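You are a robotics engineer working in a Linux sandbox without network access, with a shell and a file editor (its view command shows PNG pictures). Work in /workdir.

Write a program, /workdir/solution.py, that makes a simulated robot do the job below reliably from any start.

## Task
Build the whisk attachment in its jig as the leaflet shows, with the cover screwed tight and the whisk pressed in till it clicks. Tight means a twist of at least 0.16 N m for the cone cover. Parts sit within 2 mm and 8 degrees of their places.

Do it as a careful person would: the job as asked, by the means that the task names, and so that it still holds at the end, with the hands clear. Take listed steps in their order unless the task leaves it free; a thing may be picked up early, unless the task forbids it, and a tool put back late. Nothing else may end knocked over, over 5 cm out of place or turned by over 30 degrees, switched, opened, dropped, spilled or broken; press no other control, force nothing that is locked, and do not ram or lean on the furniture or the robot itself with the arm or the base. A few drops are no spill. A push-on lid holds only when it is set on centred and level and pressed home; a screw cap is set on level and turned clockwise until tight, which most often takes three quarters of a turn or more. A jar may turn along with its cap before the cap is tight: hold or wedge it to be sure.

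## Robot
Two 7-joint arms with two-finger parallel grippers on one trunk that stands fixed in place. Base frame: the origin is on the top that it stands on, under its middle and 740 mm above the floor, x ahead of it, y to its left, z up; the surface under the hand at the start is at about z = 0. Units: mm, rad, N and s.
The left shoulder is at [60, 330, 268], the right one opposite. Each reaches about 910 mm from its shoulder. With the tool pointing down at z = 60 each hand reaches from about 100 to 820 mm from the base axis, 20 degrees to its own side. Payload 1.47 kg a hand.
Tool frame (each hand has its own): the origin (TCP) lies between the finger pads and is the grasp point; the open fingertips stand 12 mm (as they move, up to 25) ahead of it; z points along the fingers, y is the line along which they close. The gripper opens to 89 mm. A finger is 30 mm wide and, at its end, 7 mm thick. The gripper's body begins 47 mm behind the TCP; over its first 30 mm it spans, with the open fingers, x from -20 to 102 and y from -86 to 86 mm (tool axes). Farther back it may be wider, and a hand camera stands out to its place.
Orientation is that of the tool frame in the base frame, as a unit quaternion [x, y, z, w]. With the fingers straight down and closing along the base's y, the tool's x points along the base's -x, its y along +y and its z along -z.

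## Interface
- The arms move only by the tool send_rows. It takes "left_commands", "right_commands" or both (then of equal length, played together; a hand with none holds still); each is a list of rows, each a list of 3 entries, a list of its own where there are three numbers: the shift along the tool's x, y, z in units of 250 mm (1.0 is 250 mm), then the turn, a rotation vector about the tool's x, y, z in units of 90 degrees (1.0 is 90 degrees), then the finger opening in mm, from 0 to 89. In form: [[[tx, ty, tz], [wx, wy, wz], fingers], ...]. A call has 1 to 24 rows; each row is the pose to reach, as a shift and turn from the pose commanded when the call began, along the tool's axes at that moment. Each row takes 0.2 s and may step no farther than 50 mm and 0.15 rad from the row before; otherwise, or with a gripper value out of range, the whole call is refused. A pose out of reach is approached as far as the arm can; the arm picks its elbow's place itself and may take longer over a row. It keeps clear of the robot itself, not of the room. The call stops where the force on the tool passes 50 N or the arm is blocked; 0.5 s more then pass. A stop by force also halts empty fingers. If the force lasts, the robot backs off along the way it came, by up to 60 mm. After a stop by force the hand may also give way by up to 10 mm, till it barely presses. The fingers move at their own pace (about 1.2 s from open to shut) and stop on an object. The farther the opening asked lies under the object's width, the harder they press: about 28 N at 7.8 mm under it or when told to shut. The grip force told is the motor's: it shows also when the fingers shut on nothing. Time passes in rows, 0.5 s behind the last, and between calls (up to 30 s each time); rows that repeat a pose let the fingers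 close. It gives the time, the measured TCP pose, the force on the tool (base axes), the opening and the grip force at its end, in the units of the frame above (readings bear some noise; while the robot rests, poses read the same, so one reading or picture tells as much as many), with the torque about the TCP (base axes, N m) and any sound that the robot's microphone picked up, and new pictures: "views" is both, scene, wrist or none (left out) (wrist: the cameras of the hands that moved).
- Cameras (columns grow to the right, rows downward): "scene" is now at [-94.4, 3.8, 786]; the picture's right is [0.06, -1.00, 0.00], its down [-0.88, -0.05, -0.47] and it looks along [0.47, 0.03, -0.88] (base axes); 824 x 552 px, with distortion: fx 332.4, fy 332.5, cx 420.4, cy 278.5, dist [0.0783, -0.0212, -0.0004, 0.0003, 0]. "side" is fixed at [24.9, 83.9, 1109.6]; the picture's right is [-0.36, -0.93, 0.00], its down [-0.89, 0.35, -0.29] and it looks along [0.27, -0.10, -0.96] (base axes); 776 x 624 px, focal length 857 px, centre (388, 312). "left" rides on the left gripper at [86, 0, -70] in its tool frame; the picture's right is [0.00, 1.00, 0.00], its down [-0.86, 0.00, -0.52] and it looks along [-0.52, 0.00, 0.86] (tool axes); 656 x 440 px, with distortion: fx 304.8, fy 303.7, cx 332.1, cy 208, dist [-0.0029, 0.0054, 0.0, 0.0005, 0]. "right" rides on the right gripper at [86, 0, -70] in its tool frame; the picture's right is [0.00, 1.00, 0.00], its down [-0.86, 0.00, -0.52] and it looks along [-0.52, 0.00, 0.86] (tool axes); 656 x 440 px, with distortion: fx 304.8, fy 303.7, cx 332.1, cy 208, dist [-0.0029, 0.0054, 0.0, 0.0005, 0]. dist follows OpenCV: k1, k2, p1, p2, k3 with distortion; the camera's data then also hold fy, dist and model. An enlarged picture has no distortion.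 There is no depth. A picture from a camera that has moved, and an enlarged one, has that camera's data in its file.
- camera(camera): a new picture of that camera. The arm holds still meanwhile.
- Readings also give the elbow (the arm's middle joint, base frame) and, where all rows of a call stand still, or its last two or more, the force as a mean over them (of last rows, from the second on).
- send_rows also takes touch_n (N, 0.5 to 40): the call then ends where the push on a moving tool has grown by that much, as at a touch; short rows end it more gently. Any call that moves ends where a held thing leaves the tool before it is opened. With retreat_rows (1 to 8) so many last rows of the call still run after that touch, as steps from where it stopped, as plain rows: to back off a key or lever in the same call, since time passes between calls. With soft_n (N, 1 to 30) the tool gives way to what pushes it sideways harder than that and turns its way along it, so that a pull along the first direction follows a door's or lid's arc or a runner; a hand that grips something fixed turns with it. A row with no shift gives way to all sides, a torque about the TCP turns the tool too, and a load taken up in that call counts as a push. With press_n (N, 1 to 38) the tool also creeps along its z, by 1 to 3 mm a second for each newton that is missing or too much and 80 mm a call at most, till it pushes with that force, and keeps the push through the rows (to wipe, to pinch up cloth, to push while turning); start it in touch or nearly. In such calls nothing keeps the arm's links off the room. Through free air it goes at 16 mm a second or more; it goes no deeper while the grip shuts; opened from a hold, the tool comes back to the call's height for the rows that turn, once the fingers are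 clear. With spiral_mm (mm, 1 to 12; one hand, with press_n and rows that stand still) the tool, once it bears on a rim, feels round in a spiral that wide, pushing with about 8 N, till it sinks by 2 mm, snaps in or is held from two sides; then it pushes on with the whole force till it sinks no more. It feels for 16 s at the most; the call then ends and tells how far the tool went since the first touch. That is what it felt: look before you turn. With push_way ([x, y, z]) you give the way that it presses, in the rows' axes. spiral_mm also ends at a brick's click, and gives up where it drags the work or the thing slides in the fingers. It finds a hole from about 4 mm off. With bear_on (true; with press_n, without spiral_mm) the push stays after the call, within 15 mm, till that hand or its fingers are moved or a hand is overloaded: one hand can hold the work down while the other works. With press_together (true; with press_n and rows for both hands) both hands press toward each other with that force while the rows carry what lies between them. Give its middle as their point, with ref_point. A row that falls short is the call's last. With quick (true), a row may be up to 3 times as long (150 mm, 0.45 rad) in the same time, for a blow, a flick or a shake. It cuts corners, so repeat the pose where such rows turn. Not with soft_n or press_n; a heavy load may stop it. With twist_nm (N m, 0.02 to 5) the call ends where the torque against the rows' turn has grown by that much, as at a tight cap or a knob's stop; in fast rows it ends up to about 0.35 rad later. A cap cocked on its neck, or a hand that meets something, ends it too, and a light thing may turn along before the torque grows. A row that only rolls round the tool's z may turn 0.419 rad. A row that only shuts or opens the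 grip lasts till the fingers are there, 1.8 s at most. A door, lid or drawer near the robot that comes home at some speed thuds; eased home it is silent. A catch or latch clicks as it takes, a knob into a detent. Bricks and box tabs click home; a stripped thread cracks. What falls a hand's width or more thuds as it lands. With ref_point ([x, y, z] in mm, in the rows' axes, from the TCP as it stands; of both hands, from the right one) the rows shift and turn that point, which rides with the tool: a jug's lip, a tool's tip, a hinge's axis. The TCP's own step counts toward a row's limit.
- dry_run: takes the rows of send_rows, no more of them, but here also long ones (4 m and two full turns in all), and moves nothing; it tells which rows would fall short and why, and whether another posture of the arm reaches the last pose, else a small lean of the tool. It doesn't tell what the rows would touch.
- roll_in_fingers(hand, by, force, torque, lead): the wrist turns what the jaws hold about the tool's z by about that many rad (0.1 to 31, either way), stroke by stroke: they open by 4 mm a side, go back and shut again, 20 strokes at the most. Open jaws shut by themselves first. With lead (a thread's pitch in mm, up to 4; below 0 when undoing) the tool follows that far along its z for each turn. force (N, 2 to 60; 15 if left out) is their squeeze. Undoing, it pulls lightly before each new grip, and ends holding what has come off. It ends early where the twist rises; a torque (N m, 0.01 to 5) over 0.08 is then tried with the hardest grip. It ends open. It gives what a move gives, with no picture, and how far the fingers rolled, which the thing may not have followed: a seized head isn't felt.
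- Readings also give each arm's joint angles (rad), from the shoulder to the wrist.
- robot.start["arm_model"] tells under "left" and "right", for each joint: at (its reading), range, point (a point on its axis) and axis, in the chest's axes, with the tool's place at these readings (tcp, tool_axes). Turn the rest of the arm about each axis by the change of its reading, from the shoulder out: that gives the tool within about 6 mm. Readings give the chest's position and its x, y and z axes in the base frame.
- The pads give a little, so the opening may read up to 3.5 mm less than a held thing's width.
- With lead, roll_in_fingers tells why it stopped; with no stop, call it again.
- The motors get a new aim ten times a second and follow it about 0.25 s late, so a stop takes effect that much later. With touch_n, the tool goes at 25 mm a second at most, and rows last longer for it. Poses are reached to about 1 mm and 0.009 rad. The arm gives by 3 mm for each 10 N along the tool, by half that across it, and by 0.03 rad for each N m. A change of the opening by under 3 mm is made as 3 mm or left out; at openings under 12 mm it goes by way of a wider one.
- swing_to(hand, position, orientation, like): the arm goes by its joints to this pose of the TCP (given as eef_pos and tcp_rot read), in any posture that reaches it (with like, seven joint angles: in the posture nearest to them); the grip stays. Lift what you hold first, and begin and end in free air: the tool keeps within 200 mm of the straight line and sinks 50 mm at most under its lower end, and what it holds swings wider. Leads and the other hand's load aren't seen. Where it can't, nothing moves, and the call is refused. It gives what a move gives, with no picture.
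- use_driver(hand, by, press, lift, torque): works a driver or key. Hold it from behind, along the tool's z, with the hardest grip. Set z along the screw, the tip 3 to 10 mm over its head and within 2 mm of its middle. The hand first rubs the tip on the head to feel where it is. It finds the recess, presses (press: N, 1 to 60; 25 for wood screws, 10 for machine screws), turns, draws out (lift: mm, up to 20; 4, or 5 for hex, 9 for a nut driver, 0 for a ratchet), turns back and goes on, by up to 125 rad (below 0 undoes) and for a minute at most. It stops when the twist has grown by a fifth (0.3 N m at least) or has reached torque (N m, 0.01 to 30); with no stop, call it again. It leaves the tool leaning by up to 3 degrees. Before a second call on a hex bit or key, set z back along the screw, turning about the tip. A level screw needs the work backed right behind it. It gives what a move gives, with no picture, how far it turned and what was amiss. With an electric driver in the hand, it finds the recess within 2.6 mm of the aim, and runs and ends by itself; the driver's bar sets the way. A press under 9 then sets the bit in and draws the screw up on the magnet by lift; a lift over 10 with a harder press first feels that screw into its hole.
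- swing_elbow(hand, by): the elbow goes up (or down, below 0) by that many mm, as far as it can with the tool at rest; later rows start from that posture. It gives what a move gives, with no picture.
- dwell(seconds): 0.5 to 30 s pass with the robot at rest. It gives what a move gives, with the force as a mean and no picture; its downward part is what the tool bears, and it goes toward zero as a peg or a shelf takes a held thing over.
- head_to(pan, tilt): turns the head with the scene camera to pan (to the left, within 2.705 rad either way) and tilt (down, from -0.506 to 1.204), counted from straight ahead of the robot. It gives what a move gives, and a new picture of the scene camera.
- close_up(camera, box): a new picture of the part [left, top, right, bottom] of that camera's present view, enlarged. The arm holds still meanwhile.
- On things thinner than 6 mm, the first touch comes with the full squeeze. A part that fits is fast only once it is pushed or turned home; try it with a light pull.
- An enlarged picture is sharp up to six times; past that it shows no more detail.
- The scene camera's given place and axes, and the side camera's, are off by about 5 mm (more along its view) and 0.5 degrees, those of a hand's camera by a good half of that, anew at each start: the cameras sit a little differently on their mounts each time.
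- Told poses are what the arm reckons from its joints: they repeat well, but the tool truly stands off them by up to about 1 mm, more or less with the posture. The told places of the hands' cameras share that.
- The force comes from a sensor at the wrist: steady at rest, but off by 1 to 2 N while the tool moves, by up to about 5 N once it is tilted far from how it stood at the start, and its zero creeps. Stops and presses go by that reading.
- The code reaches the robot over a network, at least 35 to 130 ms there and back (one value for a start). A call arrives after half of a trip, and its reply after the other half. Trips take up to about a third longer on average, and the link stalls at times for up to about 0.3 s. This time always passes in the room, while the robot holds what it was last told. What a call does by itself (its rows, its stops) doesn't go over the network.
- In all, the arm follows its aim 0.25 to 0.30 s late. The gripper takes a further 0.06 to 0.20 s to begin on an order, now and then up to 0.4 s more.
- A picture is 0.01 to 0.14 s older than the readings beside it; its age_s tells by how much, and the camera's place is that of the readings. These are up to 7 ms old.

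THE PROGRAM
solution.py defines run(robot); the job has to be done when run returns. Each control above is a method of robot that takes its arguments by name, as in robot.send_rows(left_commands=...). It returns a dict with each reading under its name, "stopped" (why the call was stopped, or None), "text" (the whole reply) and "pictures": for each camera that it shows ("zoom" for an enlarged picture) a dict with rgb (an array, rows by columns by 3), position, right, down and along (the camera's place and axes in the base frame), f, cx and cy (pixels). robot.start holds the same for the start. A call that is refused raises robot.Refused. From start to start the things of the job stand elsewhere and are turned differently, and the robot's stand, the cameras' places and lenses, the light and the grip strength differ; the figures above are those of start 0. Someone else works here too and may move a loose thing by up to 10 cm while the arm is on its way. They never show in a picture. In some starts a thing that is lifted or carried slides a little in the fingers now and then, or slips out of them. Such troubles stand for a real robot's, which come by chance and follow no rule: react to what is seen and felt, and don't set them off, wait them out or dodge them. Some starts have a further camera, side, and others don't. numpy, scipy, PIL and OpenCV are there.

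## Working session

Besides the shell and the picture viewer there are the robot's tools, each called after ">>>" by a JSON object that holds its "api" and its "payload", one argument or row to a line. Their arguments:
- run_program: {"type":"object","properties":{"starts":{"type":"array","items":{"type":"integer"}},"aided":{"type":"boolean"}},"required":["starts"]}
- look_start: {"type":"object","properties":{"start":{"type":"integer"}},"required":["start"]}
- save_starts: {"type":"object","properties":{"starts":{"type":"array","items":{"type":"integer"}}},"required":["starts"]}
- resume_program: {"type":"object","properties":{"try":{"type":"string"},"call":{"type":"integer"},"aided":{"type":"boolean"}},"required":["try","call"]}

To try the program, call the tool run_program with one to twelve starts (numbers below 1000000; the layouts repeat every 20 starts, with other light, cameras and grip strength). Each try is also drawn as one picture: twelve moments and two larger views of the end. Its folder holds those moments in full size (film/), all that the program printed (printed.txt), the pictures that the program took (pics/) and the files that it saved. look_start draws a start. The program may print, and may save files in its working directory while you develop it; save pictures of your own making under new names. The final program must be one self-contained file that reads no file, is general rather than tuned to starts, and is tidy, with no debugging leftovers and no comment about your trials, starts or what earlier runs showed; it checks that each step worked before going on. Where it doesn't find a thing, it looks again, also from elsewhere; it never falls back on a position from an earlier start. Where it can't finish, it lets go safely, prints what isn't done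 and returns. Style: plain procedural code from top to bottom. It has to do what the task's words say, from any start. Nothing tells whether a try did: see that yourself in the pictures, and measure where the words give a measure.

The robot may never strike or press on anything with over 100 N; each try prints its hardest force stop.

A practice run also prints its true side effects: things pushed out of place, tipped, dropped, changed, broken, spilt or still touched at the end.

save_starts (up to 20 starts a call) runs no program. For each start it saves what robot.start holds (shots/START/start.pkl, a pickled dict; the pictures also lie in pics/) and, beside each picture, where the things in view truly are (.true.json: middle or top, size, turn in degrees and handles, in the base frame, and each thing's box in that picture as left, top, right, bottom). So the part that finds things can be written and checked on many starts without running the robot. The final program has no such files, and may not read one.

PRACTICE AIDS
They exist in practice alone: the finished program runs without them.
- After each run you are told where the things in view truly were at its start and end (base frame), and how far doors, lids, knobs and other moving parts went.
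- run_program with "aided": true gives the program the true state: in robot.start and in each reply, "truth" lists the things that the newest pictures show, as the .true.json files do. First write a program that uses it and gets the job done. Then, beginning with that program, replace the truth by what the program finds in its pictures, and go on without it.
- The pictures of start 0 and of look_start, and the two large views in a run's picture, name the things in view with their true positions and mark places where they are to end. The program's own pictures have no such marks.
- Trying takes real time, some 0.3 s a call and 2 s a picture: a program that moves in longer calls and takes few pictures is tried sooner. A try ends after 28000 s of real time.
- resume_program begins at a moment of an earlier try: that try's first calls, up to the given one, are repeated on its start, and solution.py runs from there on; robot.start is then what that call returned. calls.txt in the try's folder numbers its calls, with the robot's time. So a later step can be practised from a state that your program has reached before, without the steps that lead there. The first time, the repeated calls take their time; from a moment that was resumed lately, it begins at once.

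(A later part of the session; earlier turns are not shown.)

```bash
    """Brings the held part beside its place, measures both, and takes it over the place.  The hand stands so much
    turned from its easiest yaw.  Gives its pose with the part seated."""
    name, width = state[hand]["held"]["name"], reading(hand, "width")
    spot, turn = place_of(hand, name)
    yaw = fitting_yaw(hand, name, spot, turn, easy_yaw(hand, spot) + SIDE[hand] * turned)
    back = spin(yaw) @ [max(35, PARTS[name]["radius"] + 16), 0, 0]
    look = carrying(hand, np.r_[spot[:2], stack_top() + 12] + back, yaw, 0)
    travel(robot, hand, lifted_clear(hand, look, width, 6))
    check_held(robot, hand)
    if abs(upright_lean(hand)) > 0.2:
        raise Trouble(f"the {name} has tipped in the fingers")
    measure_mates(robot, hand)
    spot, turn = place_of(hand, name)
    lean = upright_lean(hand) if abs(upright_lean(hand)) > 0.06 else 0
    seated = carrying(hand, spot, fitting_yaw(hand, name, spot, turn, yaw), lean)
    over = raised(seated, stack_top() + 4 - spot[2])
    stopped = move(robot, hand, [np.r_[over[:2], here(hand)[2], over[3:]], over], step=20, rest=2)
    if stopped:
        raise Trouble(stopped)
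    return seated


def lower(robot, hand, seated):
    """Lowers the held part into its place, feeling for the way in where it catches.  Says whether it went in."""
    part = PARTS[state[hand]["held"]["name"]]
    goal = raised(seated, part.get("release", part["seat"] - 1.5) - part["seat"])
    depth = seated[2] + part.get("release", part.get("thread", part["seat"])) - part["seat"] + 1.8
    move(robot, hand, [goal], step=3, touch_n=7)
    if here(hand)[2] > depth:
        send(robot, hand, still(state[hand]["opening"], 4), press_n=8, spiral_mm=2)
    if here(hand)[2] > depth:
        move(robot, hand, [np.r_[here(hand)[:2], goal[2:]]], step=3, touch_n=7)
    return here(hand)[2] <= depth


def look_at_fitted(robot, hand, name, pose):
    """Looks with the empty hand, from a second side if need be, for the part at this pose on the jig.
    Gives where it is (None, if it isn't there) and whether that is its place."""
    top, seen = max(stack_top(), pose[0][2] + PARTS[name]["height"]), None
    nearest = here(hand)[3] if np.linalg.norm(here(hand)[:2] - pose[0][:2]) < 60 else easy_yaw(hand, pose[0])
    for yaw in (nearest, nearest + np.sign(easy_yaw(hand, pose[0]) + SIDE[hand] - nearest)):
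        look = np.r_[pose[0][:2], top + 40, yaw, 0] + np.r_[spin(yaw) @ [38, 0, 0], 0, 0]
        if np.linalg.norm(here(hand)[:2] - pose[0][:2]) < 60:
            move(robot, hand, [raised(here(hand), look[2] - here(hand)[2]), look], step=25, rest=2)
        else:
            travel(robot, hand, look, OPEN)
        view = part_view(robot, hand, name, pose, 6)
        for rise in (0, 5):
            found, share = locate(view, name, (pose[0] + rise * UP, pose[1]), 3, rise=3, lean=0.03)
            if share > 0.5 and abs(found[0][2] - pose[0][2] - 0.6) < 2 and tilt(found[1]) < 0.11:
                return found, True
            if share > 0.6:
                seen = found
    return seen, False


def fit_part(robot, hand):
    """Fits the held part and checks that it sits; where it doesn't, it is taken up and tried from another side."""
    name = state[hand]["held"]["name"]
    part = PARTS[name]
    for turned in (0, 0.7, -0.6, 1.4):
        seated = line_up(robot, hand, turned)
        if lower(robot, hand, seated):
            released, (position, rotation) = here(hand), held_pose(hand)
            height = position[2] if name == "cover" else part["seat"]
            let_go(robot, hand)
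            found, sits = look_at_fitted(robot, hand, name, (np.r_[position[:2], height], spin(heading(rotation))))
            if sits:
                state["fitted"].append(dict(name=name, pose=found))
                return
            if found is None:
                raise Trouble(f"the {name} isn't in its place")
            again = np.r_[found[0] + released[:3] - position, released[3:]]
            move(robot, hand, [np.r_[again[:2], here(hand)[2], again[3:]]], part["width"] + 7, step=20, rest=2)
            move(robot, hand, [again], step=4, touch_n=3)
            grip(robot, hand, name, found, part["hold"], part["width"])
        move(robot, hand, [lifted_clear(hand, here(hand), reading(hand, "width"), 6)], step=5)
    raise Trouble(f"the {name} doesn't go in")


def sits_already(robot, name):
    """Whether a part that isn't on the bench has got into its place."""
    hand = min(SIDE, key=lambda hand: np.linalg.norm(state["jig"][0][:2] - SHOULDER[hand]))
    spot, turn = place_of(hand, name)
    park(robot, OTHER[hand])
    found, sits = look_at_fitted(robot, hand, name, (np.r_[spot[:2], PARTS[name].get("thread", spot[2])], spin(turn or 0)))
    if sits:
        state["fitted"].append(dict(name=name, pose=found))
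    return sits


def twist_on(robot, hand, zero):
    """Turns the held cover on in small steps while the twist is rising.  Says whether it got tight."""
    for _ in range(5):
        roll(robot, hand, 0.08, 0.04, SHUT, press_n=5)
        if reading(hand, "wrist_torque")[2] - zero >= TIGHT:
            return True
    return False


def screw_cover(robot):
    """Turns the cover clockwise, stroke by stroke, until it is tight, and looks whether it is down."""
    hand = min(SIDE, key=lambda hand: np.linalg.norm(here(hand)[:2] - state["jig"][0][:2]))
    cover, part = last_fitted("cover"), PARTS["cover"]
    spot, opening, tight = cover["pose"][0], part["width"] + 9, False
    start = azimuth(hand, spot) + np.radians(168 * SIDE[hand] + 145)
    park(robot, OTHER[hand])
    for stroke in range(8):
        height = max(part["seat"], part["thread"] - THREAD_LEAD * state["turned"] / TURN)
        pose = np.r_[spot[:2], height + part["hold"] + tip_reach(part["width"]), start, 0]
        if stroke:
            move(robot, hand, [np.r_[pose[:3], here(hand)[3], 0]], opening)
            roll(robot, hand, here(hand)[3] - start, 0.41, opening)
        else:
            travel(robot, hand, raised(pose, 50), opening)
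        if move(robot, hand, [pose], step=5, touch_n=4, rest=1) and here(hand)[2] > pose[2] + 2:
            raise Trouble("the fingers met something on the way to the cover")
        zero = reading(hand, "wrist_torque")[2]
        send(robot, hand, still(SHUT))
        angle, rate = (5.0, 0.4) if state["turned"] < 6 else (3.5, 0.15)
        stopped = roll(robot, hand, angle, rate, SHUT, press_n=5, twist_nm=0.15)
        tight = (stopped or reading(hand, "wrist_torque")[2] - zero > 0.1) and twist_on(robot, hand, zero)
        state["turned"] += start - here(hand)[3]
        send(robot, hand, still(opening))
        if tight:
            break
    found, sits = look_at_fitted(robot, hand, "cover", (np.r_[spot[:2], part["seat"]], np.eye(3)), )
    if not (tight and sits):
        raise Trouble("the cover isn't screwed down tight")
    cover["pose"], state["tight"] = found, True


def press(robot, hand, force):
    """Pushes straight down with that force.  Says whether a click was heard."""
    way = (-UP @ measured_frame(hand)[1]).tolist()
    send(robot, hand, still(state[hand]["opening"], 6), press_n=force, push_way=way)
    return any(sound in str(state["readings"].get("heard")) for sound in ("snap", "click"))


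def insert_whisk(robot, hand):
    """Stands the held whisk in the spindle and presses on it until it clicks, or slides in the fingers."""
    spot = place_of(hand, "whisk")[0]
    for yaw in whisk_yaws(hand):
        beside = np.r_[spot[:2], stack_top() + 10] + spin(yaw) @ [45, 55 * SIDE[hand], 0]
        look = carrying(hand, beside, yaw, upright_lean(hand))
        if in_reach(robot, hand, look, SHUT):
            break
    else:
        raise Trouble("the hand can't hold the whisk over the spindle")
    for _ in range(3):
        travel(robot, hand, look)
        check_held(robot, hand)
        if not 1.1 < upright_lean(hand) < 1.7:
            raise Trouble("the whisk has tipped in the fingers")
        measure_mates(robot, hand)
        seated = carrying(hand, place_of(hand, "whisk")[0], yaw, upright_lean(hand))
        move(robot, hand, [raised(seated, 22), raised(seated, 15)], step=20, rest=2)
        move(robot, hand, [raised(seated, -4)], step=2, touch_n=3)
        if here(hand)[2] > seated[2] + 5:
            way = (-UP @ measured_frame(hand)[1]).tolist()
            send(robot, hand, still(SHUT, 4), press_n=8, spiral_mm=3, push_way=way)
            move(robot, hand, [np.r_[here(hand)[:2], seated[2] - 4, seated[3:]]], step=2, touch_n=3)
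        if here(hand)[2] < seated[2] + 5:
            break
        move(robot, hand, [raised(here(hand), 12)], step=4)
    else:
        raise Trouble("the whisk doesn't go in")
    touching, (position, rotation) = here(hand), held_pose(hand)
    for force in (14, 20, 23, 26, 30):
        state["clicked"] = press(robot, hand, force)
        if state["clicked"] or here(hand)[2] < touching[2] - 4:
            break
    pose = (np.r_[position[:2], PARTS["whisk"]["seat"]], spin(heading(rotation)))
    state["fitted"].append(dict(name="whisk", pose=pose))
    state[hand]["held"] = None
    move(robot, hand, [np.r_[touching[:2], here(hand)[2] + 1, touching[3:]]], 40, rest=3)
    move(robot, hand, [here(hand) - np.r_[75 * tool_axes(here(hand))[:, 2], 0, 0]], step=15, rest=2)
    found, share = locate(part_view(robot, hand, "whisk", pose, 4), "whisk", pose, 3, rise=3, lean=0.03)
    if share < 0.5 or abs(found[0][2] - pose[0][2]) > 4 or tilt(found[1]) > 0.12:
        state["fitted"].pop()
        state["clicked"] = False
        raise Trouble("the whisk doesn't stand in the spindle")
    last_fitted("whisk")["pose"] = found


def press_whisk_from_above(robot):
    """Takes the top of the whisk's balloon between the fingertips and presses on it until it clicks."""
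    hand = min(SIDE, key=lambda hand: np.linalg.norm(here(hand)[:2] - state["jig"][0][:2]))
    spot = place_of(hand, "whisk")[0]
    top = np.r_[spot + UP * (PARTS["whisk"]["height"] + tip_reach(16)), easy_yaw(hand, spot), 0]
    park(robot, OTHER[hand])
    travel(robot, hand, raised(top, 15), 16)
    move(robot, hand, [raised(top, -12)], step=2, touch_n=3)
    state["clicked"] = any(press(robot, hand, force) for force in (14, 22, 28, 34))
    move(robot, hand, [raised(top, 25)], step=5)
    if not state["clicked"]:
        raise Trouble("the whisk didn't click")
E
cat > dev/src/70_job.py <<'E'


# ---------------------------------------------------------------- the job

MOST_TROUBLES = 14


def begin(robot):
    state.clear()
    state.update({"readings": robot.start, "jig": None, "pan": 0.0, "furniture": np.zeros((0, 4)), "loose": [],
                  "fitted": [], "looked in vain": [], "surveyed": False, "whisk moved": False, "turned": 0.0,
                  "tight": False, "clicked": False})
    for hand in SIDE:
        picture = robot.start["pictures"][hand]
        state[hand] = dict(yaw=0.0, opening=OPEN, mount=np.zeros(6), jig=None, held=None,
                           size=np.array(picture["rgb"].shape[1::-1], float),
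                           lens=dict(focal=np.full(2, picture["f"]), centre=np.array([picture["cx"], picture["cy"]])))


def in_the_way(thing):
    """A loose thing that has to be put aside before this one is taken, if there is one."""
    others = [(other, discs(other["name"], other["pose"])) for other in state["loose"] if other is not thing]
    own = discs(thing["name"], thing["pose"])
    for other, blocks in others:
        if apart(blocks, np.array([[*state["jig"][0][:2], 58, 0]])) < 0:
            return other
        if other["name"] == "whisk" and apart(blocks, own) < 15:
            return other
    choices = grasp_choices(thing)
    if others and (not choices or choices[0][1] < 1.5):
        gap, nearest = min(((apart(blocks, own), other) for other, blocks in others), key=first)
        return nearest if gap < 40 else None
    return None


def next_part(robot):
    """Fits the next part, or does the one thing that must come before that."""
    name = ORDER[len(state["fitted"])]
    things = [thing for thing in state["loose"] if thing["name"] == name]
    whisks = [thing for thing in state["loose"] if thing["name"] == "whisk"]
    if missing_parts() and whisks and not state["whisk moved"]:
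        put_down(robot, take(robot, whisks[0]))
        state.update({"whisk moved": True, "surveyed": False})
    elif not things:
        if name == "whisk" or not sits_already(robot, name):
            raise Trouble(f"the {name} is nowhere to be seen")
    else:
        thing = min(things, key=lambda thing: np.linalg.norm(thing["pose"][0] - state["jig"][0]))
        blocker = in_the_way(thing)
        hand = take(robot, blocker or thing)
        if not blocker and name == "whisk" and 1.3 < upright_lean(hand) < 1.65 and whisk_yaws(hand):
            insert_whisk(robot, hand)
        elif not blocker and name != "whisk" and abs(upright_lean(hand)) < 0.12:
            fit_part(robot, hand)
        else:
            put_down(robot, hand)


def next_step(robot):
    for hand in SIDE:
        if state[hand]["held"]:
            put_down(robot, hand)
    if not state["surveyed"]:
        survey(robot)
    if len(state["fitted"]) > ORDER.index("cover") and not state["tight"]:
        screw_cover(robot)
    elif len(state["fitted"]) == len(ORDER):
        press_whisk_from_above(robot)
    else:
        next_part(robot)


def finish(robot):
    """Lets go of what a hand still holds, takes both hands clear and says what isn't done."""
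    for hand in SIDE:
        try:
            if state[hand]["held"]:
                put_down(robot, hand)
        except (Trouble, robot.Refused):
            move(robot, hand, [raised(here(hand), -here(hand)[2])], step=8, touch_n=3)
            let_go(robot, hand)
        try:
            park(robot, hand)
        except (Trouble, robot.Refused) as trouble:
            print(f"The {hand} hand isn't parked: {trouble}")
    undone = ([f"fit the {name}" for name in ORDER[len(state["fitted"]):]]
              + ["screw the cover tight"] * (not state["tight"]) + ["click the whisk in"] * (not state["clicked"]))
    print("Not done: " + ", ".join(undone) if undone else "Done: the cover is tight and the whisk has clicked in.")


def work(robot):
    troubles = 0
    for _ in range(60):
        if state["clicked"] or troubles == MOST_TROUBLES:
            break
        try:
            next_step(robot)
        except (Trouble, robot.Refused) as trouble:
            print(f"Looking again: {trouble}")
            troubles += 1
            state["surveyed"] = False
    finish(robot)


def run(robot):
    begin(robot)
    work(robot)
E
python - <<'E'
f='/workdir/dev/src/60_steps.py'; s=open(f).read()
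s=s.replace("np.eye(3)), )","np.eye(3)))")
open(f,'w').write(s)
E
```

```text
(no output)
```

```bash
cd /workdir && ls dev dev/src runs | head -100 && wc -l dev/src/*.py && cat dev/build.py dev/debug.py
```

```text
dev:
build.py
cal0.py
cal1.py
debug.py
e1.py
e2.py
e3.py
e4.py
geo.py
kin.py
lg.sh
lib0.py
mock.py
mont.py
overview.py
prof.py
refine.py
refine2.py
replay.py
show.py
src
src_bak1
sv.py
truth.py
vis0.py
wh.py
x1.py
x2.py
x3.py
x4.py
x5.py
x6.py
x7.py

dev/src:
10_models.py
20_vision.py
30_motion.py
40_room.py
50_find.py
60_steps.py
70_job.py

runs:
003_start0
004_start0
005_start0
006_start0
007_start0
008_start0
009_start0
010_start18
011_start18
012_start18
013_start18
014_start18
015_start18
016_start18
017_start18
018_start18
019_start18
020_start18
021_start18
022_start18
023_start18
024_start18
025_start20
025_start25
025_start37
026_start23
026_start24
026_start27
026_start28
026_start29
026_start32
026_start33
026_start36
027_start18
028_start18
029_start21
029_start22
029_start26
029_start30
029_start31
029_start34
029_start35
029_start38
029_start39
029_start40
029_start45
029_start57
  249 dev/src/10_models.py
  176 dev/src/20_vision.py
  133 dev/src/30_motion.py
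  164 dev/src/40_room.py
  337 dev/src/50_find.py
  528 dev/src/60_steps.py
  107 dev/src/70_job.py
 1694 total
import sys,glob,base64
# build.py [extra.py ...] [--resume run call] [--final]
a=sys.argv[1:]
src=''.join(open(f).read() for f in sorted(glob.glob('/workdir/dev/src/*.py')))
if '--final' in a:
    open('/workdir/solution.py','w').write(src.rstrip()+'\n'); sys.exit()
res='None'
if '--resume' in a:
    i=a.index('--resume'); run,call=a[i+1],int(a[i+2]); del a[i:i+3]
    res=repr((call,base64.b64encode(open(glob.glob(f'/workdir/runs/{run}*')[0]+f'/state_{call}.pkl','rb').read()).decode()))
open('/workdir/solution.py','w').write(src+''.join(open(f).read() for f in a)+f'\nRESUME = {res}\n'+open('/workdir/dev/debug.py').read())

# ======== dev wrapper
import pickle, time, base64
_log = open('log.txt', 'w', buffering=1); _n = [0]; _rec = []
def L(*a):
    print(f'[{_n[0]}]', *[np.round(x, 2).tolist() if isinstance(x, (np.ndarray, float)) else x for x in a], file=_log)
def P_(pose): return ' '.join(f'{v:.1f}' for v in pose[0]) + f" y{np.degrees(bearing_of(pose[1][:, 2]) if lying(pose) else heading(pose[1])):.1f} t{np.degrees(tilt(pose[1])):.1f}"
class _Rob:
    def __init__(s, r): s._r = r; s.start = r.start; s.Refused = r.Refused
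    def __getattr__(s, k):
        def f(**kw):
            _n[0] += 1
            r = getattr(s._r, k)(**kw)
            if k == 'dry_run': L('dry', r['text'][:260].replace('hand would fall short','').replace('no clear posture reaches the last pose from here','NP'))
            elif k not in ('close_up', 'camera'):
                h = kw.get('hand') or ('left' if 'left_commands' in kw else 'right')
                extra = [l for l in r['text'].split('\n') if not l.startswith(('time_s', 'left_', 'right_', 'chest', 'head pan')) and 'joints allow' not in l]
                extra = ' | '.join(extra).replace("the force on the tool changed by as much as was asked; the commanded pose now lies on the row's line, as far along as the tool got", 'TOUCH')
                m = measured_pose_of(r, h)
                L(k[:4], h[0], r['time_s'], *r[h + '_eef_pos'], m, 'F', *r[h + '_wrist_force'], 'T', r[h + '_wrist_torque'][2], 'q', *[round(x, 1) for x in r[h + '_joint angles']], 'w', r[h + '_width'], ' '.join(f'{a[:5]}={b}' for a, b in kw.items() if isinstance(b, (int, float))), extra)
                if 'truth' in r and r['truth']: s.truth = r['truth']
            elif 'truth' in r: s.truth = r['truth']
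            return r
        return f
def measured_pose_of(r, h):
    a = Rotation.from_quat(r[h + '_tcp_rot']).as_matrix()
    return f"y{np.degrees(np.arctan2(-a[0,1],a[1,1])):.1f} l{np.degrees(np.arctan2(a[2,0],-a[2,2])):.1f}"
_make_view = make_view
def make_view(picture, position=None):
    v = _make_view(picture, position); v['call'] = _n[0]; return v
_fit = fit; _k = [0]
def fit(view, name, pose, *a, **k):
    out, share = _fit(view, name, pose, *a, **k)
    if view.get('quiet'): return out, share
    _k[0] += 1
    L('  fit', _k[0], name, P_(out), 's', float(share))
    im = view['rgb'][:, :, ::-1].copy()
    e = seen_edges(view, name, out)
    if len(e):
        for u, v in project(view, e[:, :3] @ out[1].T + out[0]): cv2.circle(im, (int(u * 8), int(v * 8)), 6, (0, 255, 0), -1, cv2.LINE_AA, 3)
    cv2.putText(im, f'{_k[0]} c{_n[0]} {name} {share:.2f}', (100, 20), 0, 0.6, (0, 255, 255), 2)
    cv2.imwrite(f'fit{_k[0]:03d}.jpg', im)
    _rec.append(dict(k=_k[0], name=name, pose=pose, out=out, share=share, a=a, kw=k, view={q: view[q] for q in ('eye', 'axes', 'focal', 'centre', 'call')}))
    return out, share
def mark(tag):
    L('MARK', tag)
    pickle.dump({k: ({q: w for q, w in v.items() if q != 'pictures'} if k == 'readings' else v) for k, v in state.items()}, open(f'state_{_n[0]}.pkl', 'wb'))
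_run = run
def run(robot):
    r = _Rob(robot)
    try:
        if RESUME:
            state.update(pickle.loads(base64.b64decode(RESUME[1]))); _n[0] = RESUME[0]
            resumed(r)
        else:
            _run(r)
    finally:
        pickle.dump(_rec, open('fits.pkl', 'wb'))
```

```bash
cd /workdir && cat dev/src/00*.py 2>/dev/null; cat dev/src/10_models.py dev/src/20_vision.py
```

```text
"""Builds the whisk attachment in its jig, in the leaflet's order.

Units are mm, rad and N.  A part's pose is (position of the middle of its underside, rotation matrix).
A hand's pose is [x, y, z, yaw, lean]: at yaw 0 and lean 0 the fingers point down and the camera faces the robot.
"""
import cv2
import numpy as np
from scipy.spatial.transform import Rotation

TURN = 2 * np.pi
QUARTER = TURN / 4
UP = np.array([0.0, 0.0, 1.0])

# ---------------------------------------------------------------- the parts

PLATE_TOP = 8.0
PIN_CIRCLE = 13.2
PIN_SPOTS = [PIN_CIRCLE * np.array([np.cos(a), np.sin(a), 0]) for a in np.arange(3) * TURN / 3]


def toothed(count, flank, z):
    """Outline of a gear's face; flank lists (radius, half width) from root to tip."""
    side = [(r, -w / r) for r, w in flank] + [(r, w / r) for r, w in flank[::-1]]
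    ring = [(r * np.cos(a + k * TURN / count), r * np.sin(a + k * TURN / count), z)
            for k in range(count) for r, a in side]
    return ring + ring[:1]


def hoop(centre, radius, z):
    return [(centre[0] + radius * np.cos(a), centre[1] + radius * np.sin(a), z) for a in np.linspace(0, TURN, 17)]


def lug(x):
    root = 28.2 * np.sign(x)
    return [[(root, 7, 10.4), (x, 7, 10.4), (x, -7, 10.4), (root, -7, 10.4)],
            [(x, 7, 10.4), (x, 7, 0), (x, -7, 0), (x, -7, 10.4)]]


def washer(bore, outer, height, inner_bevel, outer_bevel, foot):
    return [(bore, foot), (outer, foot), (outer, height - outer_bevel), (outer - outer_bevel, height),
            (bore + inner_bevel, height), (bore, height - inner_bevel)]


GEAR_FLANK = [(5.35, 1.16), (6.45, 1.0), (7.72, 0.37)]
PIN = [(0, 7.4), (2, 7.4), (2, 21.25), (0.8, 22.5), (0, 22.5)]
WIRE_RADIUS = 0.6
WIRE = [(4.4, 50), (18.1, 99), (22.4, 118), (22.7, 128), (19.8, 139), (14.6, 149), (8.7, 155.5), (0, 158.5)]

# profile: (radius, height) round the section; rims: those of its corners that show as circles (all, if left out);
# sides: those of its edges that show as outlines; lines: further edges; plain: its profile as seen from the side;
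# folds: turns that look alike (0: round); bulk: (radius, top) of stacked cylinders that hold it.
SHAPES = {
    "cup": dict(profile=[(6.75, 0.5), (28.9, 0.5), (28.9, 14.0), (26.2, 14.3), (26.2, 23), (25.4, 24), (24.1, 24),
                         (23.5, 23.4), (23.5, 20.6), (10.95, 20.6), (10.1, 19.8), (10.1, 15.7), (6.75, 15.7)],
                rims=[0, 1, 2, 5, 6, 8, 9, 10, 11, 12], sides=[1], lines=lug(32.4) + lug(-32.4), folds=2,
                bulk=[(33, 10.5), (29, 14), (26.3, 24)]),
    "bush": dict(profile=washer(5.22, 10, 9, 0.8, 0.8, 0.85), sides=[1], folds=0, bulk=[(10, 9)]),
    "sun pinion": dict(profile=[(0, 0), (4.9, 0), (4.9, 15), (7.6, 15), (7.6, 19), (5.35, 19), (5.35, 29), (0, 29)],
                       rims=[1, 3], sides=[1, 3], lines=[toothed(12, GEAR_FLANK, 29)], folds=12,
                       plain=[(0, 0), (4.9, 0), (4.9, 15), (7.6, 15), (7.6, 29), (0, 29)], bulk=[(5, 15), (7.7, 29)]),
    "carrier": dict(profile=[(10.45, 0.4), (18.35, 0.4), (18.35, 7.1), (18.05, 7.4), (10.45, 7.4)], rims=[0, 1, 2, 4],
                    sides=[1], pins=True, folds=3, bulk=[(18.4, 7.4), (15.3, 22.5)]),
    "planet": dict(profile=[(2.25, 0), (5.35, 0), (5.35, 10.25), (2.25, 10.25)], rims=[3],
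                   lines=[toothed(12, GEAR_FLANK, 10.25)], folds=12,
                   plain=[(2.25, 0), (7.5, 0), (7.5, 10.25), (2.25, 10.25)], bulk=[(7.7, 10.25)]),
    "ring gear": dict(profile=[(21, 0), (23.35, 0), (23.35, 18), (21, 18)], rims=[1, 2], sides=[1],
                      lines=[toothed(36, [(18.6, 1.28), (19.8, 0.83), (21, 0.25)], 18)], folds=36,
                      plain=[(19.5, 0), (23.35, 0), (23.35, 18), (19.5, 18)], bulk=[(23.4, 18)]),
    "spindle": dict(profile=[(0, 0), (18.35, 0), (18.35, 7.2), (17.95, 7.6), (6, 7.6), (6, 39.6), (5, 40.6),
                             (4, 40.6), (2.8, 39.3), (2.8, 30), (0, 30)], sides=[1, 4],
                    lines=[hoop(spot, 2.4, 7.6) for spot in PIN_SPOTS], folds=3, bulk=[(18.4, 7.6), (6, 40.6)]),
    "spacer": dict(profile=[(6.3, 0), (9, 0), (9, 8), (7.05, 8), (6.3, 7.25)], sides=[1], folds=0, bulk=[(9, 8)]),
    "bearing": dict(profile=[(6.3, 0.4), (11, 0.4), (11, 7.5), (10.5, 8), (9.6, 8), (7.7, 8), (6.85, 8), (6.3, 7.45)],
                    sides=[1], folds=0, bulk=[(11, 8)]),
    "cover": dict(profile=[(6.55, 0), (29.2, 0), (29.2, 25.4), (15.4, 44.6), (14.4, 51.3), (13.4, 52.3), (6.55, 52.3)],
                  rims=[1, 2, 4, 5, 6], sides=[1, 2], folds=0, bulk=[(29.5, 29), (25, 38), (19, 52.3)]),
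    "seal": dict(profile=washer(6.3, 10.5, 8, 0.72, 1.2, 0.75), sides=[1], folds=0, bulk=[(10.5, 8)]),
    "whisk": dict(profile=[(0, 0), (2.5, 0), (2.5, 10), (5.5, 10), (7, 11.5), (7, 43), (5, 45), (0, 45)],
                  rims=[1, 4, 5, 6], sides=[1, 4], wires=True, folds=8,
                  bulk=[(2.5, 10), (7, 58), (12, 78), (18, 99), (23.5, 145), (17, 159)]),
}

# usual: how well its edges agree with a picture from afar; colour: its brightness, redness and blueness against the
# bench; slants: the angles of its axis over level at which it can rest when it doesn't stand.
LOOKS = {
    "cup": dict(usual=0.68, colour=(-0.47, 0.04, 0.0), slants=[-QUARTER, 0]),
    "bush": dict(usual=0.85, colour=(0.1, 0.32, -0.53), slants=[0]),
    "sun pinion": dict(usual=0.47, colour=(0.3, 0.01, 0.0), slants=[-QUARTER, 0]),
    "carrier": dict(usual=0.6, colour=(0.13, 0.44, -0.42), slants=[-QUARTER, 0, -0.3]),
    "planet": dict(usual=0.38, colour=(0.66, 0.05, -0.08), slants=[0]),
    "ring gear": dict(usual=0.6, colour=(-0.26, -0.43, -0.03), slants=[0]),
    "spindle": dict(usual=0.72, colour=(0.6, 0.03, -0.01), slants=[-0.36]),
    "spacer": dict(usual=0.82, colour=(-0.04, -0.52, -0.55), slants=[0]),
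    "bearing": dict(usual=0.72, colour=(0.0, 0.17, -0.03), slants=[0]),
    "cover": dict(usual=0.77, colour=(-0.78, 0.02, 0.02), slants=[-QUARTER, 0, -0.52]),
    "seal": dict(usual=0.85, colour=(-0.19, 0.85, -0.07), slants=[0]),
    "whisk": dict(usual=0.45),
}

# width: across the fingers; hold: the fingertips' height on it when it stands; waist: where it is taken when it
# doesn't; grip: the opening for a soft part; seat: its underside's height when fitted; release: that height when it
# is let go, where the fingers need room; thread: that height before it is screwed down.
HANDLING = {
    "cup": dict(width=52.5, hold=15.2, waist=7, seat=8),
    "bush": dict(width=20, hold=5.5, waist=4.5, seat=23.7, release=27.5),
    "sun pinion": dict(width=15, hold=20, waist=22, seat=17.7),
    "carrier": dict(width=36.7, hold=3.2, waist=4, seat=28.6, release=30.5),
    "planet": dict(width=14, hold=5.5, waist=5, seat=36.3, release=42.5),
    "ring gear": dict(width=46.7, hold=8, waist=9, seat=28.6),
    "spindle": dict(width=12, hold=22, waist=25, seat=46.6),
    "spacer": dict(width=18, hold=2, waist=4, seat=54.2),
    "bearing": dict(width=22, hold=2, waist=4, seat=62.2),
    "cover": dict(width=58.5, hold=11, waist=12, seat=23.6, thread=30),
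    "seal": dict(width=21, grip=19.3, hold=2, waist=4, seat=75.9, release=79.5),
    "whisk": dict(width=14, waist=26, seat=76),
}

PARTS = {name: dict(shape, **LOOKS[name], **HANDLING[name], radius=max(shape["bulk"])[0], height=shape["bulk"][-1][1])
         for name, shape in SHAPES.items()}

ORDER = ["cup", "bush", "sun pinion", "carrier", "planet", "planet", "planet", "ring gear", "spindle", "spacer",
         "bearing", "cover", "seal", "whisk"]


def first(pair):
    return pair[0]


def spin(angle):
    c, s = np.cos(angle), np.sin(angle)
    return np.array([[c, -s, 0], [s, c, 0], [0, 0, 1]])


def heading(rotation):
    return np.arctan2(rotation[1, 0] - rotation[0, 1], rotation[0, 0] + rotation[1, 1])


def tilt(rotation):
    return np.arccos(np.clip(rotation[2, 2], -1, 1))


def bearing_of(vector):
    return np.arctan2(vector[1], vector[0])


def lying(pose):
    return abs(pose[1][2, 2]) < 0.85


def upright(pose):
    return pose[1][2, 2] > 0.85


def along(pose, height):
    """The point so far up a thing's axis."""
    return pose[0] + height * pose[1][:, 2]


def middle_of(name, pose):
    return along(pose, PARTS[name]["height"] / 2)


def resting(name, spot, turn, slant):
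    """The pose of a part that rests on the bench with its middle over spot and its axis slant rad over level."""
    part = PARTS[name]
    rotation = spin(turn) @ Rotation.from_rotvec([0, QUARTER - slant, 0]).as_matrix()
    tops = [top for _, top in part["bulk"]]
    lowest = min(z * np.sin(slant) - radius * np.cos(slant)
                 for (radius, top), bottom in zip(part["bulk"], [0] + tops) for z in (bottom, top))
    return np.r_[spot[:2] - part["height"] / 2 * rotation[:2, 2], -lowest], rotation


def wrap(angle, period=TURN):
    return (angle + period / 2) % period - period / 2


def arc(radius, z, angles):
    c, s = np.cos(angles), np.sin(angles)
    return np.stack([radius * c, radius * s, z + 0 * c, -s, c, 0 * c], 1)


def stroke(a, b, spacing=1.2):
    a, b = np.array(a, float), np.array(b, float)
    length = np.linalg.norm(b - a)
    count = max(1, int(length / spacing))
    return np.c_[a + np.outer((np.arange(count) + 0.5) / count, b - a), np.tile((b - a) / length, (count, 1))]


def lathe_edges(profile, rims, sides, eye):
    """Points and tangents on the circles and outlines of a turned shape, seen from eye."""
    edges = [arc(r, z, np.linspace(0, TURN, int(16 + 4 * r), endpoint=False))
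             for k, (r, z) in enumerate(profile) if r > 0 and (rims is None or k in rims)]
    for (r0, z0), (r1, z1) in (profile[k:k + 2] for k in sides):
        graze = (r0 + (r1 - r0) * (eye[2] - z0) / (z1 - z0)) / np.hypot(eye[0], eye[1])
        if abs(graze) < 0.97:
            for angle in np.arctan2(eye[1], eye[0]) + np.arccos(graze) * np.array([-1, 1]):
                edges.append(stroke(spin(angle) @ [r0, 0, z0], spin(angle) @ [r1, 0, z1]))
    return np.vstack(edges)


def shaded(profile, points, eye):
    """Which of the points the turned shape hides from eye."""
    solid = np.zeros((700, 400), np.uint8)
    cv2.fillPoly(solid, [np.int32(np.round(np.array(profile) * 10 + [0, 10]))], 1)
    solid = cv2.erode(solid, np.ones((3, 3)))
    way = (eye - points) / np.linalg.norm(eye - points, axis=1, keepdims=True)
    path = points[:, None] + np.r_[0.5:4:0.3, 4:100:1.3][:, None] * way[:, None]
    rows = np.clip(path[..., 2] * 10 + 10.5, 0, 699).astype(int)
    columns = np.clip(np.hypot(path[..., 0], path[..., 1]) * 10 + 0.5, 0, 399).astype(int)
    return solid[rows, columns].any(1)


def jig_edges(eye):
    angles = np.radians(np.r_[-70:71:2.5, 110:251:2.5])
    facing = np.cos(angles) * eye[0] + np.sin(angles) * eye[1]
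    corners = [(47.45 * x, 61.45 * y, 0) for x, y in ((1, 1), (-1, 1), (-1, -1), (1, -1), (1, 1))]
    return np.vstack([arc(36.9, 8, angles[facing <= 36.9]), arc(36.9, 0, angles[facing > 36.9]),
                      arc(29.4, 0, angles[facing < 29.4]), arc(29.4, 7.6, angles[facing >= 29.4])]
                     + [stroke(a, b, 3) for a, b in zip(corners, corners[1:])])


def wire_edges(eye):
    wire = np.vstack([stroke((r0, 0, z0), (r1, 0, z1), 5) for (r0, z0), (r1, z1) in zip(WIRE, WIRE[1:])])
    wires = np.vstack([(wire.reshape(-1, 3) @ spin(k * TURN / 8).T).reshape(-1, 6) for k in range(8)])
    aside = np.cross(wires[:, 3:], eye - wires[:, :3])
    aside = np.c_[WIRE_RADIUS * aside / np.linalg.norm(aside, axis=1, keepdims=True), 0 * aside]
    return np.vstack([wires + aside, wires - aside])


def part_edges(name, eye, fallen):
    """Points and tangents on the edges of a thing that show from eye, all in the thing's own frame."""
    if name == "jig":
        return jig_edges(eye)
    part = PARTS[name]
    if fallen and "plain" in part:
        part = dict(profile=part["plain"], sides=[1, 3][:len(part["plain"]) // 2 - 1])
    edges = [lathe_edges(part["profile"], part.get("rims"), part.get("sides", []), eye)]
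    edges += [stroke(a, b) for line in part.get("lines", []) for a, b in zip(line, line[1:])]
    solids = [(part["profile"], np.zeros(3))]
    if part.get("pins"):
        edges += [lathe_edges(PIN, [2, 3], [1], eye - spot) + np.r_[spot, 0, 0, 0] for spot in PIN_SPOTS]
        solids += [(PIN, spot) for spot in PIN_SPOTS]
    if part.get("wires"):
        edges.append(wire_edges(eye))
    edges = np.vstack(edges)
    for profile, spot in solids:
        edges = edges[~shaded(profile, edges[:, :3] - spot, eye - spot)]
    return edges


# ---------------------------------------------------------------- measuring in pictures


def make_view(picture, position=None):
    """A picture with its camera: axes holds right, down and along as columns."""
    u, _, v = np.linalg.svd(np.stack([picture["right"], picture["down"], picture["along"]], 1))
    image = cv2.GaussianBlur(16 * np.sqrt(picture["rgb"].astype(np.float32) + 4), (0, 0), 1.0)
    grain = np.median(np.linalg.norm(image[::3, 1:] - image[::3, :-1], axis=2))
    return dict(rgb=picture["rgb"], image=image, grain=max(grain, 0.5), axes=u @ v,
                eye=np.array(picture["position"] if position is None else position, float),
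                focal=np.array([picture["f"], picture.get("fy", picture["f"])]),
                centre=np.array([picture["cx"], picture["cy"]]) - 0.5)


def remounted(view, error):
    """The view with its camera shifted and turned by error, given in the camera's axes."""
    return dict(view, eye=view["eye"] + view["axes"] @ error[:3],
                axes=view["axes"] @ Rotation.from_rotvec(error[3:]).as_matrix())


def project(view, points):
    local = (np.asarray(points, float) - view["eye"]) @ view["axes"]
    return view["centre"] + view["focal"] * local[..., :2] / np.maximum(local[..., 2:], 1)


def on_plane(view, pixels, z):
    flat = (np.asarray(pixels, float) - view["centre"]) / view["focal"]
    way = np.concatenate([flat, np.ones_like(flat[..., :1])], -1) @ view["axes"].T
    return view["eye"] + way * (z - view["eye"][2]) / np.minimum(way[..., 2:], -1e-3)


def pixels_per_mm(view, point):
    return view["focal"][0] / ((point - view["eye"]) @ view["axes"][:, 2])


def within(view, pixels, margin=3):
    return ((pixels > margin) & (pixels < np.array(view["rgb"].shape[1::-1]) - 1 - margin)).all(-1)


def sample(image, pixels):
    pixels = pixels.astype(np.float32)
    return cv2.remap(image, pixels[..., 0], pixels[..., 1], cv2.INTER_LINEAR, borderMode=cv2.BORDER_REPLICATE)


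def seen_edges(view, name, pose):
    """The thing's edges, in its own frame, that lie in the picture and aren't hidden by fingers or other parts."""
    position, rotation = pose
    edges = part_edges(name, (view["eye"] - position) @ rotation, not upright(pose))
    points = edges[:, :3] @ rotation.T + position
    pixels = project(view, points)
    keep = within(view, pixels)
    for hull, origin, outward in view.get("fingers", []):
        covered = np.array([cv2.pointPolygonTest(hull, tuple(pixel), False) > 0 for pixel in pixels.tolist()], bool)
        keep &= ~(covered & ((points - origin) @ outward > 0.5))
    for other, (origin, axes) in view.get("solids", []):
        keep &= ~shaded(PARTS[other]["profile"], (points - origin) @ axes, (view["eye"] - origin) @ axes)
    return edges[keep]


def edge_normals(view, edges, pose):
    position, rotation = pose
    points = edges[:, :3] @ rotation.T + position
    pixels = project(view, points)
    along = project(view, points + 0.05 * edges[:, 3:] @ rotation.T) - pixels
    along /= np.linalg.norm(along, axis=1, keepdims=True) + 1e-9
    return pixels, along[:, ::-1] * [-1, 1]


def snap(view, edges, pose, reach):
    """For each edge point: the picture's edge near it (within reach pixels), its normal and a weight."""
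    pixels, normals = edge_normals(view, edges, pose)
    steps = np.arange(-np.ceil(reach) - 1, np.ceil(reach) + 1.1, 0.5)
    line = pixels[:, None] + steps[:, None] * normals[:, None]
    aside = 1.5 * normals[:, None, ::-1] * [-1, 1]
    shades = sum(sample(view["image"], line + k * aside) for k in (-1, 0, 1)) / 3
    slope = np.linalg.norm(shades[:, 2:] - shades[:, :-2], axis=2)
    inner, steps = slope[:, 1:-1], steps[2:-2]
    merit = np.sqrt(inner) * (inner >= slope[:, 2:]) * (inner >= slope[:, :-2]) * np.exp(-(steps / reach) ** 2)
    rows, best = np.arange(len(pixels)), merit.argmax(1)
    a, b, c = slope[rows, best], slope[rows, best + 1], slope[rows, best + 2]
    offset = np.clip(steps[best] + 0.25 * (a - c) / np.minimum(a - 2 * b + c, -1e-6), -reach - 1, reach + 1)
    weight = np.clip((b - 1.3 * view["grain"]) / (3 + 2 * view["grain"]), 0, 1) * (merit.max(1) > 0)
    return pixels + offset[:, None] * normals, normals, weight


def solve(misses, start, slack, guess, soft):
    """One robust Gauss-Newton step from guess; each unknown is tied to start within its slack."""
    now = misses(guess)
    jacobian = np.stack([(misses(guess + 1e-4 * unit) - now) / 1e-4 for unit in np.eye(len(guess))], 1)
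    tie = (3 * soft / np.asarray(slack, float)) ** 2
    step = np.zeros(len(guess))
    for _ in range(5):
        weighted = jacobian.T / (1 + ((now + jacobian @ step) / soft) ** 2)
        step = -np.linalg.solve(weighted @ jacobian + np.diag(tie), weighted @ now + tie * (guess - start))
    return guess + step


def nudged(pose, change, pivot):
    """The pose shifted by change[:3] and turned by change[3:] about the point pivot mm up its axis."""
    position, rotation = pose
    turned = Rotation.from_rotvec(change[3:]).as_matrix() @ rotation
    return position + change[:3] + pivot * (rotation[:, 2] - turned[:, 2]), turned


def fit(view, name, pose, rise=0.3, lean=0.002, reach=1.0):
    """Lays the thing's edges on the picture's.  rise and lean say how far its height and tilt may be off, reach
    how far (mm) its edges.  Gives the pose and the share of its edges that were found."""
    part = PARTS.get(name, dict(height=0, folds=2))
    slack = [5, 5, rise, lean, lean, 0.3 if part["folds"] or lying(pose) else 1e-4]
    pivot, change, share = min(part["height"], 45) * 0.7, np.zeros(6), 0.0
    for pixels in np.geomspace(max(3, reach * pixels_per_mm(view, pose[0])), 2, 6).tolist() + [2]:
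        edges = seen_edges(view, name, nudged(pose, change, pivot))
        if len(edges) < 25:
            return pose, 0.0
        found, normals, weight = snap(view, edges, nudged(pose, change, pivot), pixels)

        def misses(trial):
            position, rotation = nudged(pose, trial, pivot)
            return ((project(view, edges[:, :3] @ rotation.T + position) - found) * normals).sum(1)

        change = solve(lambda trial: weight * misses(trial), np.zeros(6), slack, change, pixels / 4)
        share = np.mean(np.minimum(2 * weight, 1) * (np.abs(misses(change)) < 1.2))
    return nudged(pose, change, pivot), share


def doubled(ways):
    """The vectors at twice their angles, so that opposite ones agree."""
    return np.stack([ways[..., 0] ** 2 - ways[..., 1] ** 2, 2 * ways[..., 0] * ways[..., 1]], -1)


def edge_field(view, scale):
    """The picture's edges at a reduced scale, each as a vector at twice its angle and of length up to 1."""
    key = round(scale, 1)
    fields = view.setdefault("fields", {})
    if key not in fields:
        image = cv2.resize(view["image"], None, fx=key, fy=key, interpolation=cv2.INTER_AREA)
        gx, gy = cv2.Scharr(image, -1, 1, 0) / 32, cv2.Scharr(image, -1, 0, 1) / 32
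        field = np.dstack([(gx * gx - gy * gy).sum(2), (2 * gx * gy).sum(2)])
        energy = (gx * gx + gy * gy).sum(2)
        fields[key] = cv2.GaussianBlur(field / (energy + 9 + 4 * np.median(energy))[..., None], (0, 0), 0.6)
    return fields[key], key


def match(view, name, pose, radius, fineness=3.0):
    """Slides the thing level by up to radius mm to where its edges agree best with the picture: (score, pose)."""
    position, rotation = pose
    edges = seen_edges(view, name, pose)
    if len(edges) < 25:
        return 0.0, pose
    middle = position + rotation @ edges[:, :3].mean(0)
    field, scale = edge_field(view, np.clip(fineness / pixels_per_mm(view, middle), 0.2, 1))
    pixels, normals = edge_normals(view, edges, pose)
    cells = np.round((pixels + 0.5) * scale - 0.5).astype(int)
    low, room = cells.min(0), int(radius * pixels_per_mm(view, middle) * scale) + 1
    template = np.zeros(tuple(cells.max(0) - low + 1)[::-1] + (2,), np.float32)
    np.add.at(template, (cells[:, 1] - low[1], cells[:, 0] - low[0]), doubled(normals) / len(edges))
    shift = np.float32([[1, 0, room - low[0]], [0, 1, room - low[1]]])
    window = cv2.warpAffine(field, shift, (template.shape[1] + 2 * room, template.shape[0] + 2 * room))
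    _, score, _, best = cv2.minMaxLoc(cv2.matchTemplate(window, template, cv2.TM_CCORR))
    moved = on_plane(view, project(view, middle) + (np.array(best) - room) / scale, middle[2])
    return score, (position + moved - middle, rotation)


def locate(view, name, pose, radius, any_turn=True, rise=0.3, lean=0.002):
    """Finds the thing within radius mm of the pose and fits it: (pose, share of its edges found)."""
    part = PARTS.get(name, dict(folds=2))
    turns = [0.0]
    if any_turn and part["folds"]:
        turns = np.linspace(0, TURN / part["folds"], {2: 36, 3: 20}.get(part["folds"], 5), endpoint=False)
    for reach in (radius, 2.0) if radius > 4 else (radius,):
        position, rotation = pose
        tries = [match(view, name, (position, rotation @ spin(turn)), reach) for turn in turns]
        pose = max(tries, key=lambda found: found[0])[1]
    return fit(view, name, pose, rise, lean, 0.7)
```

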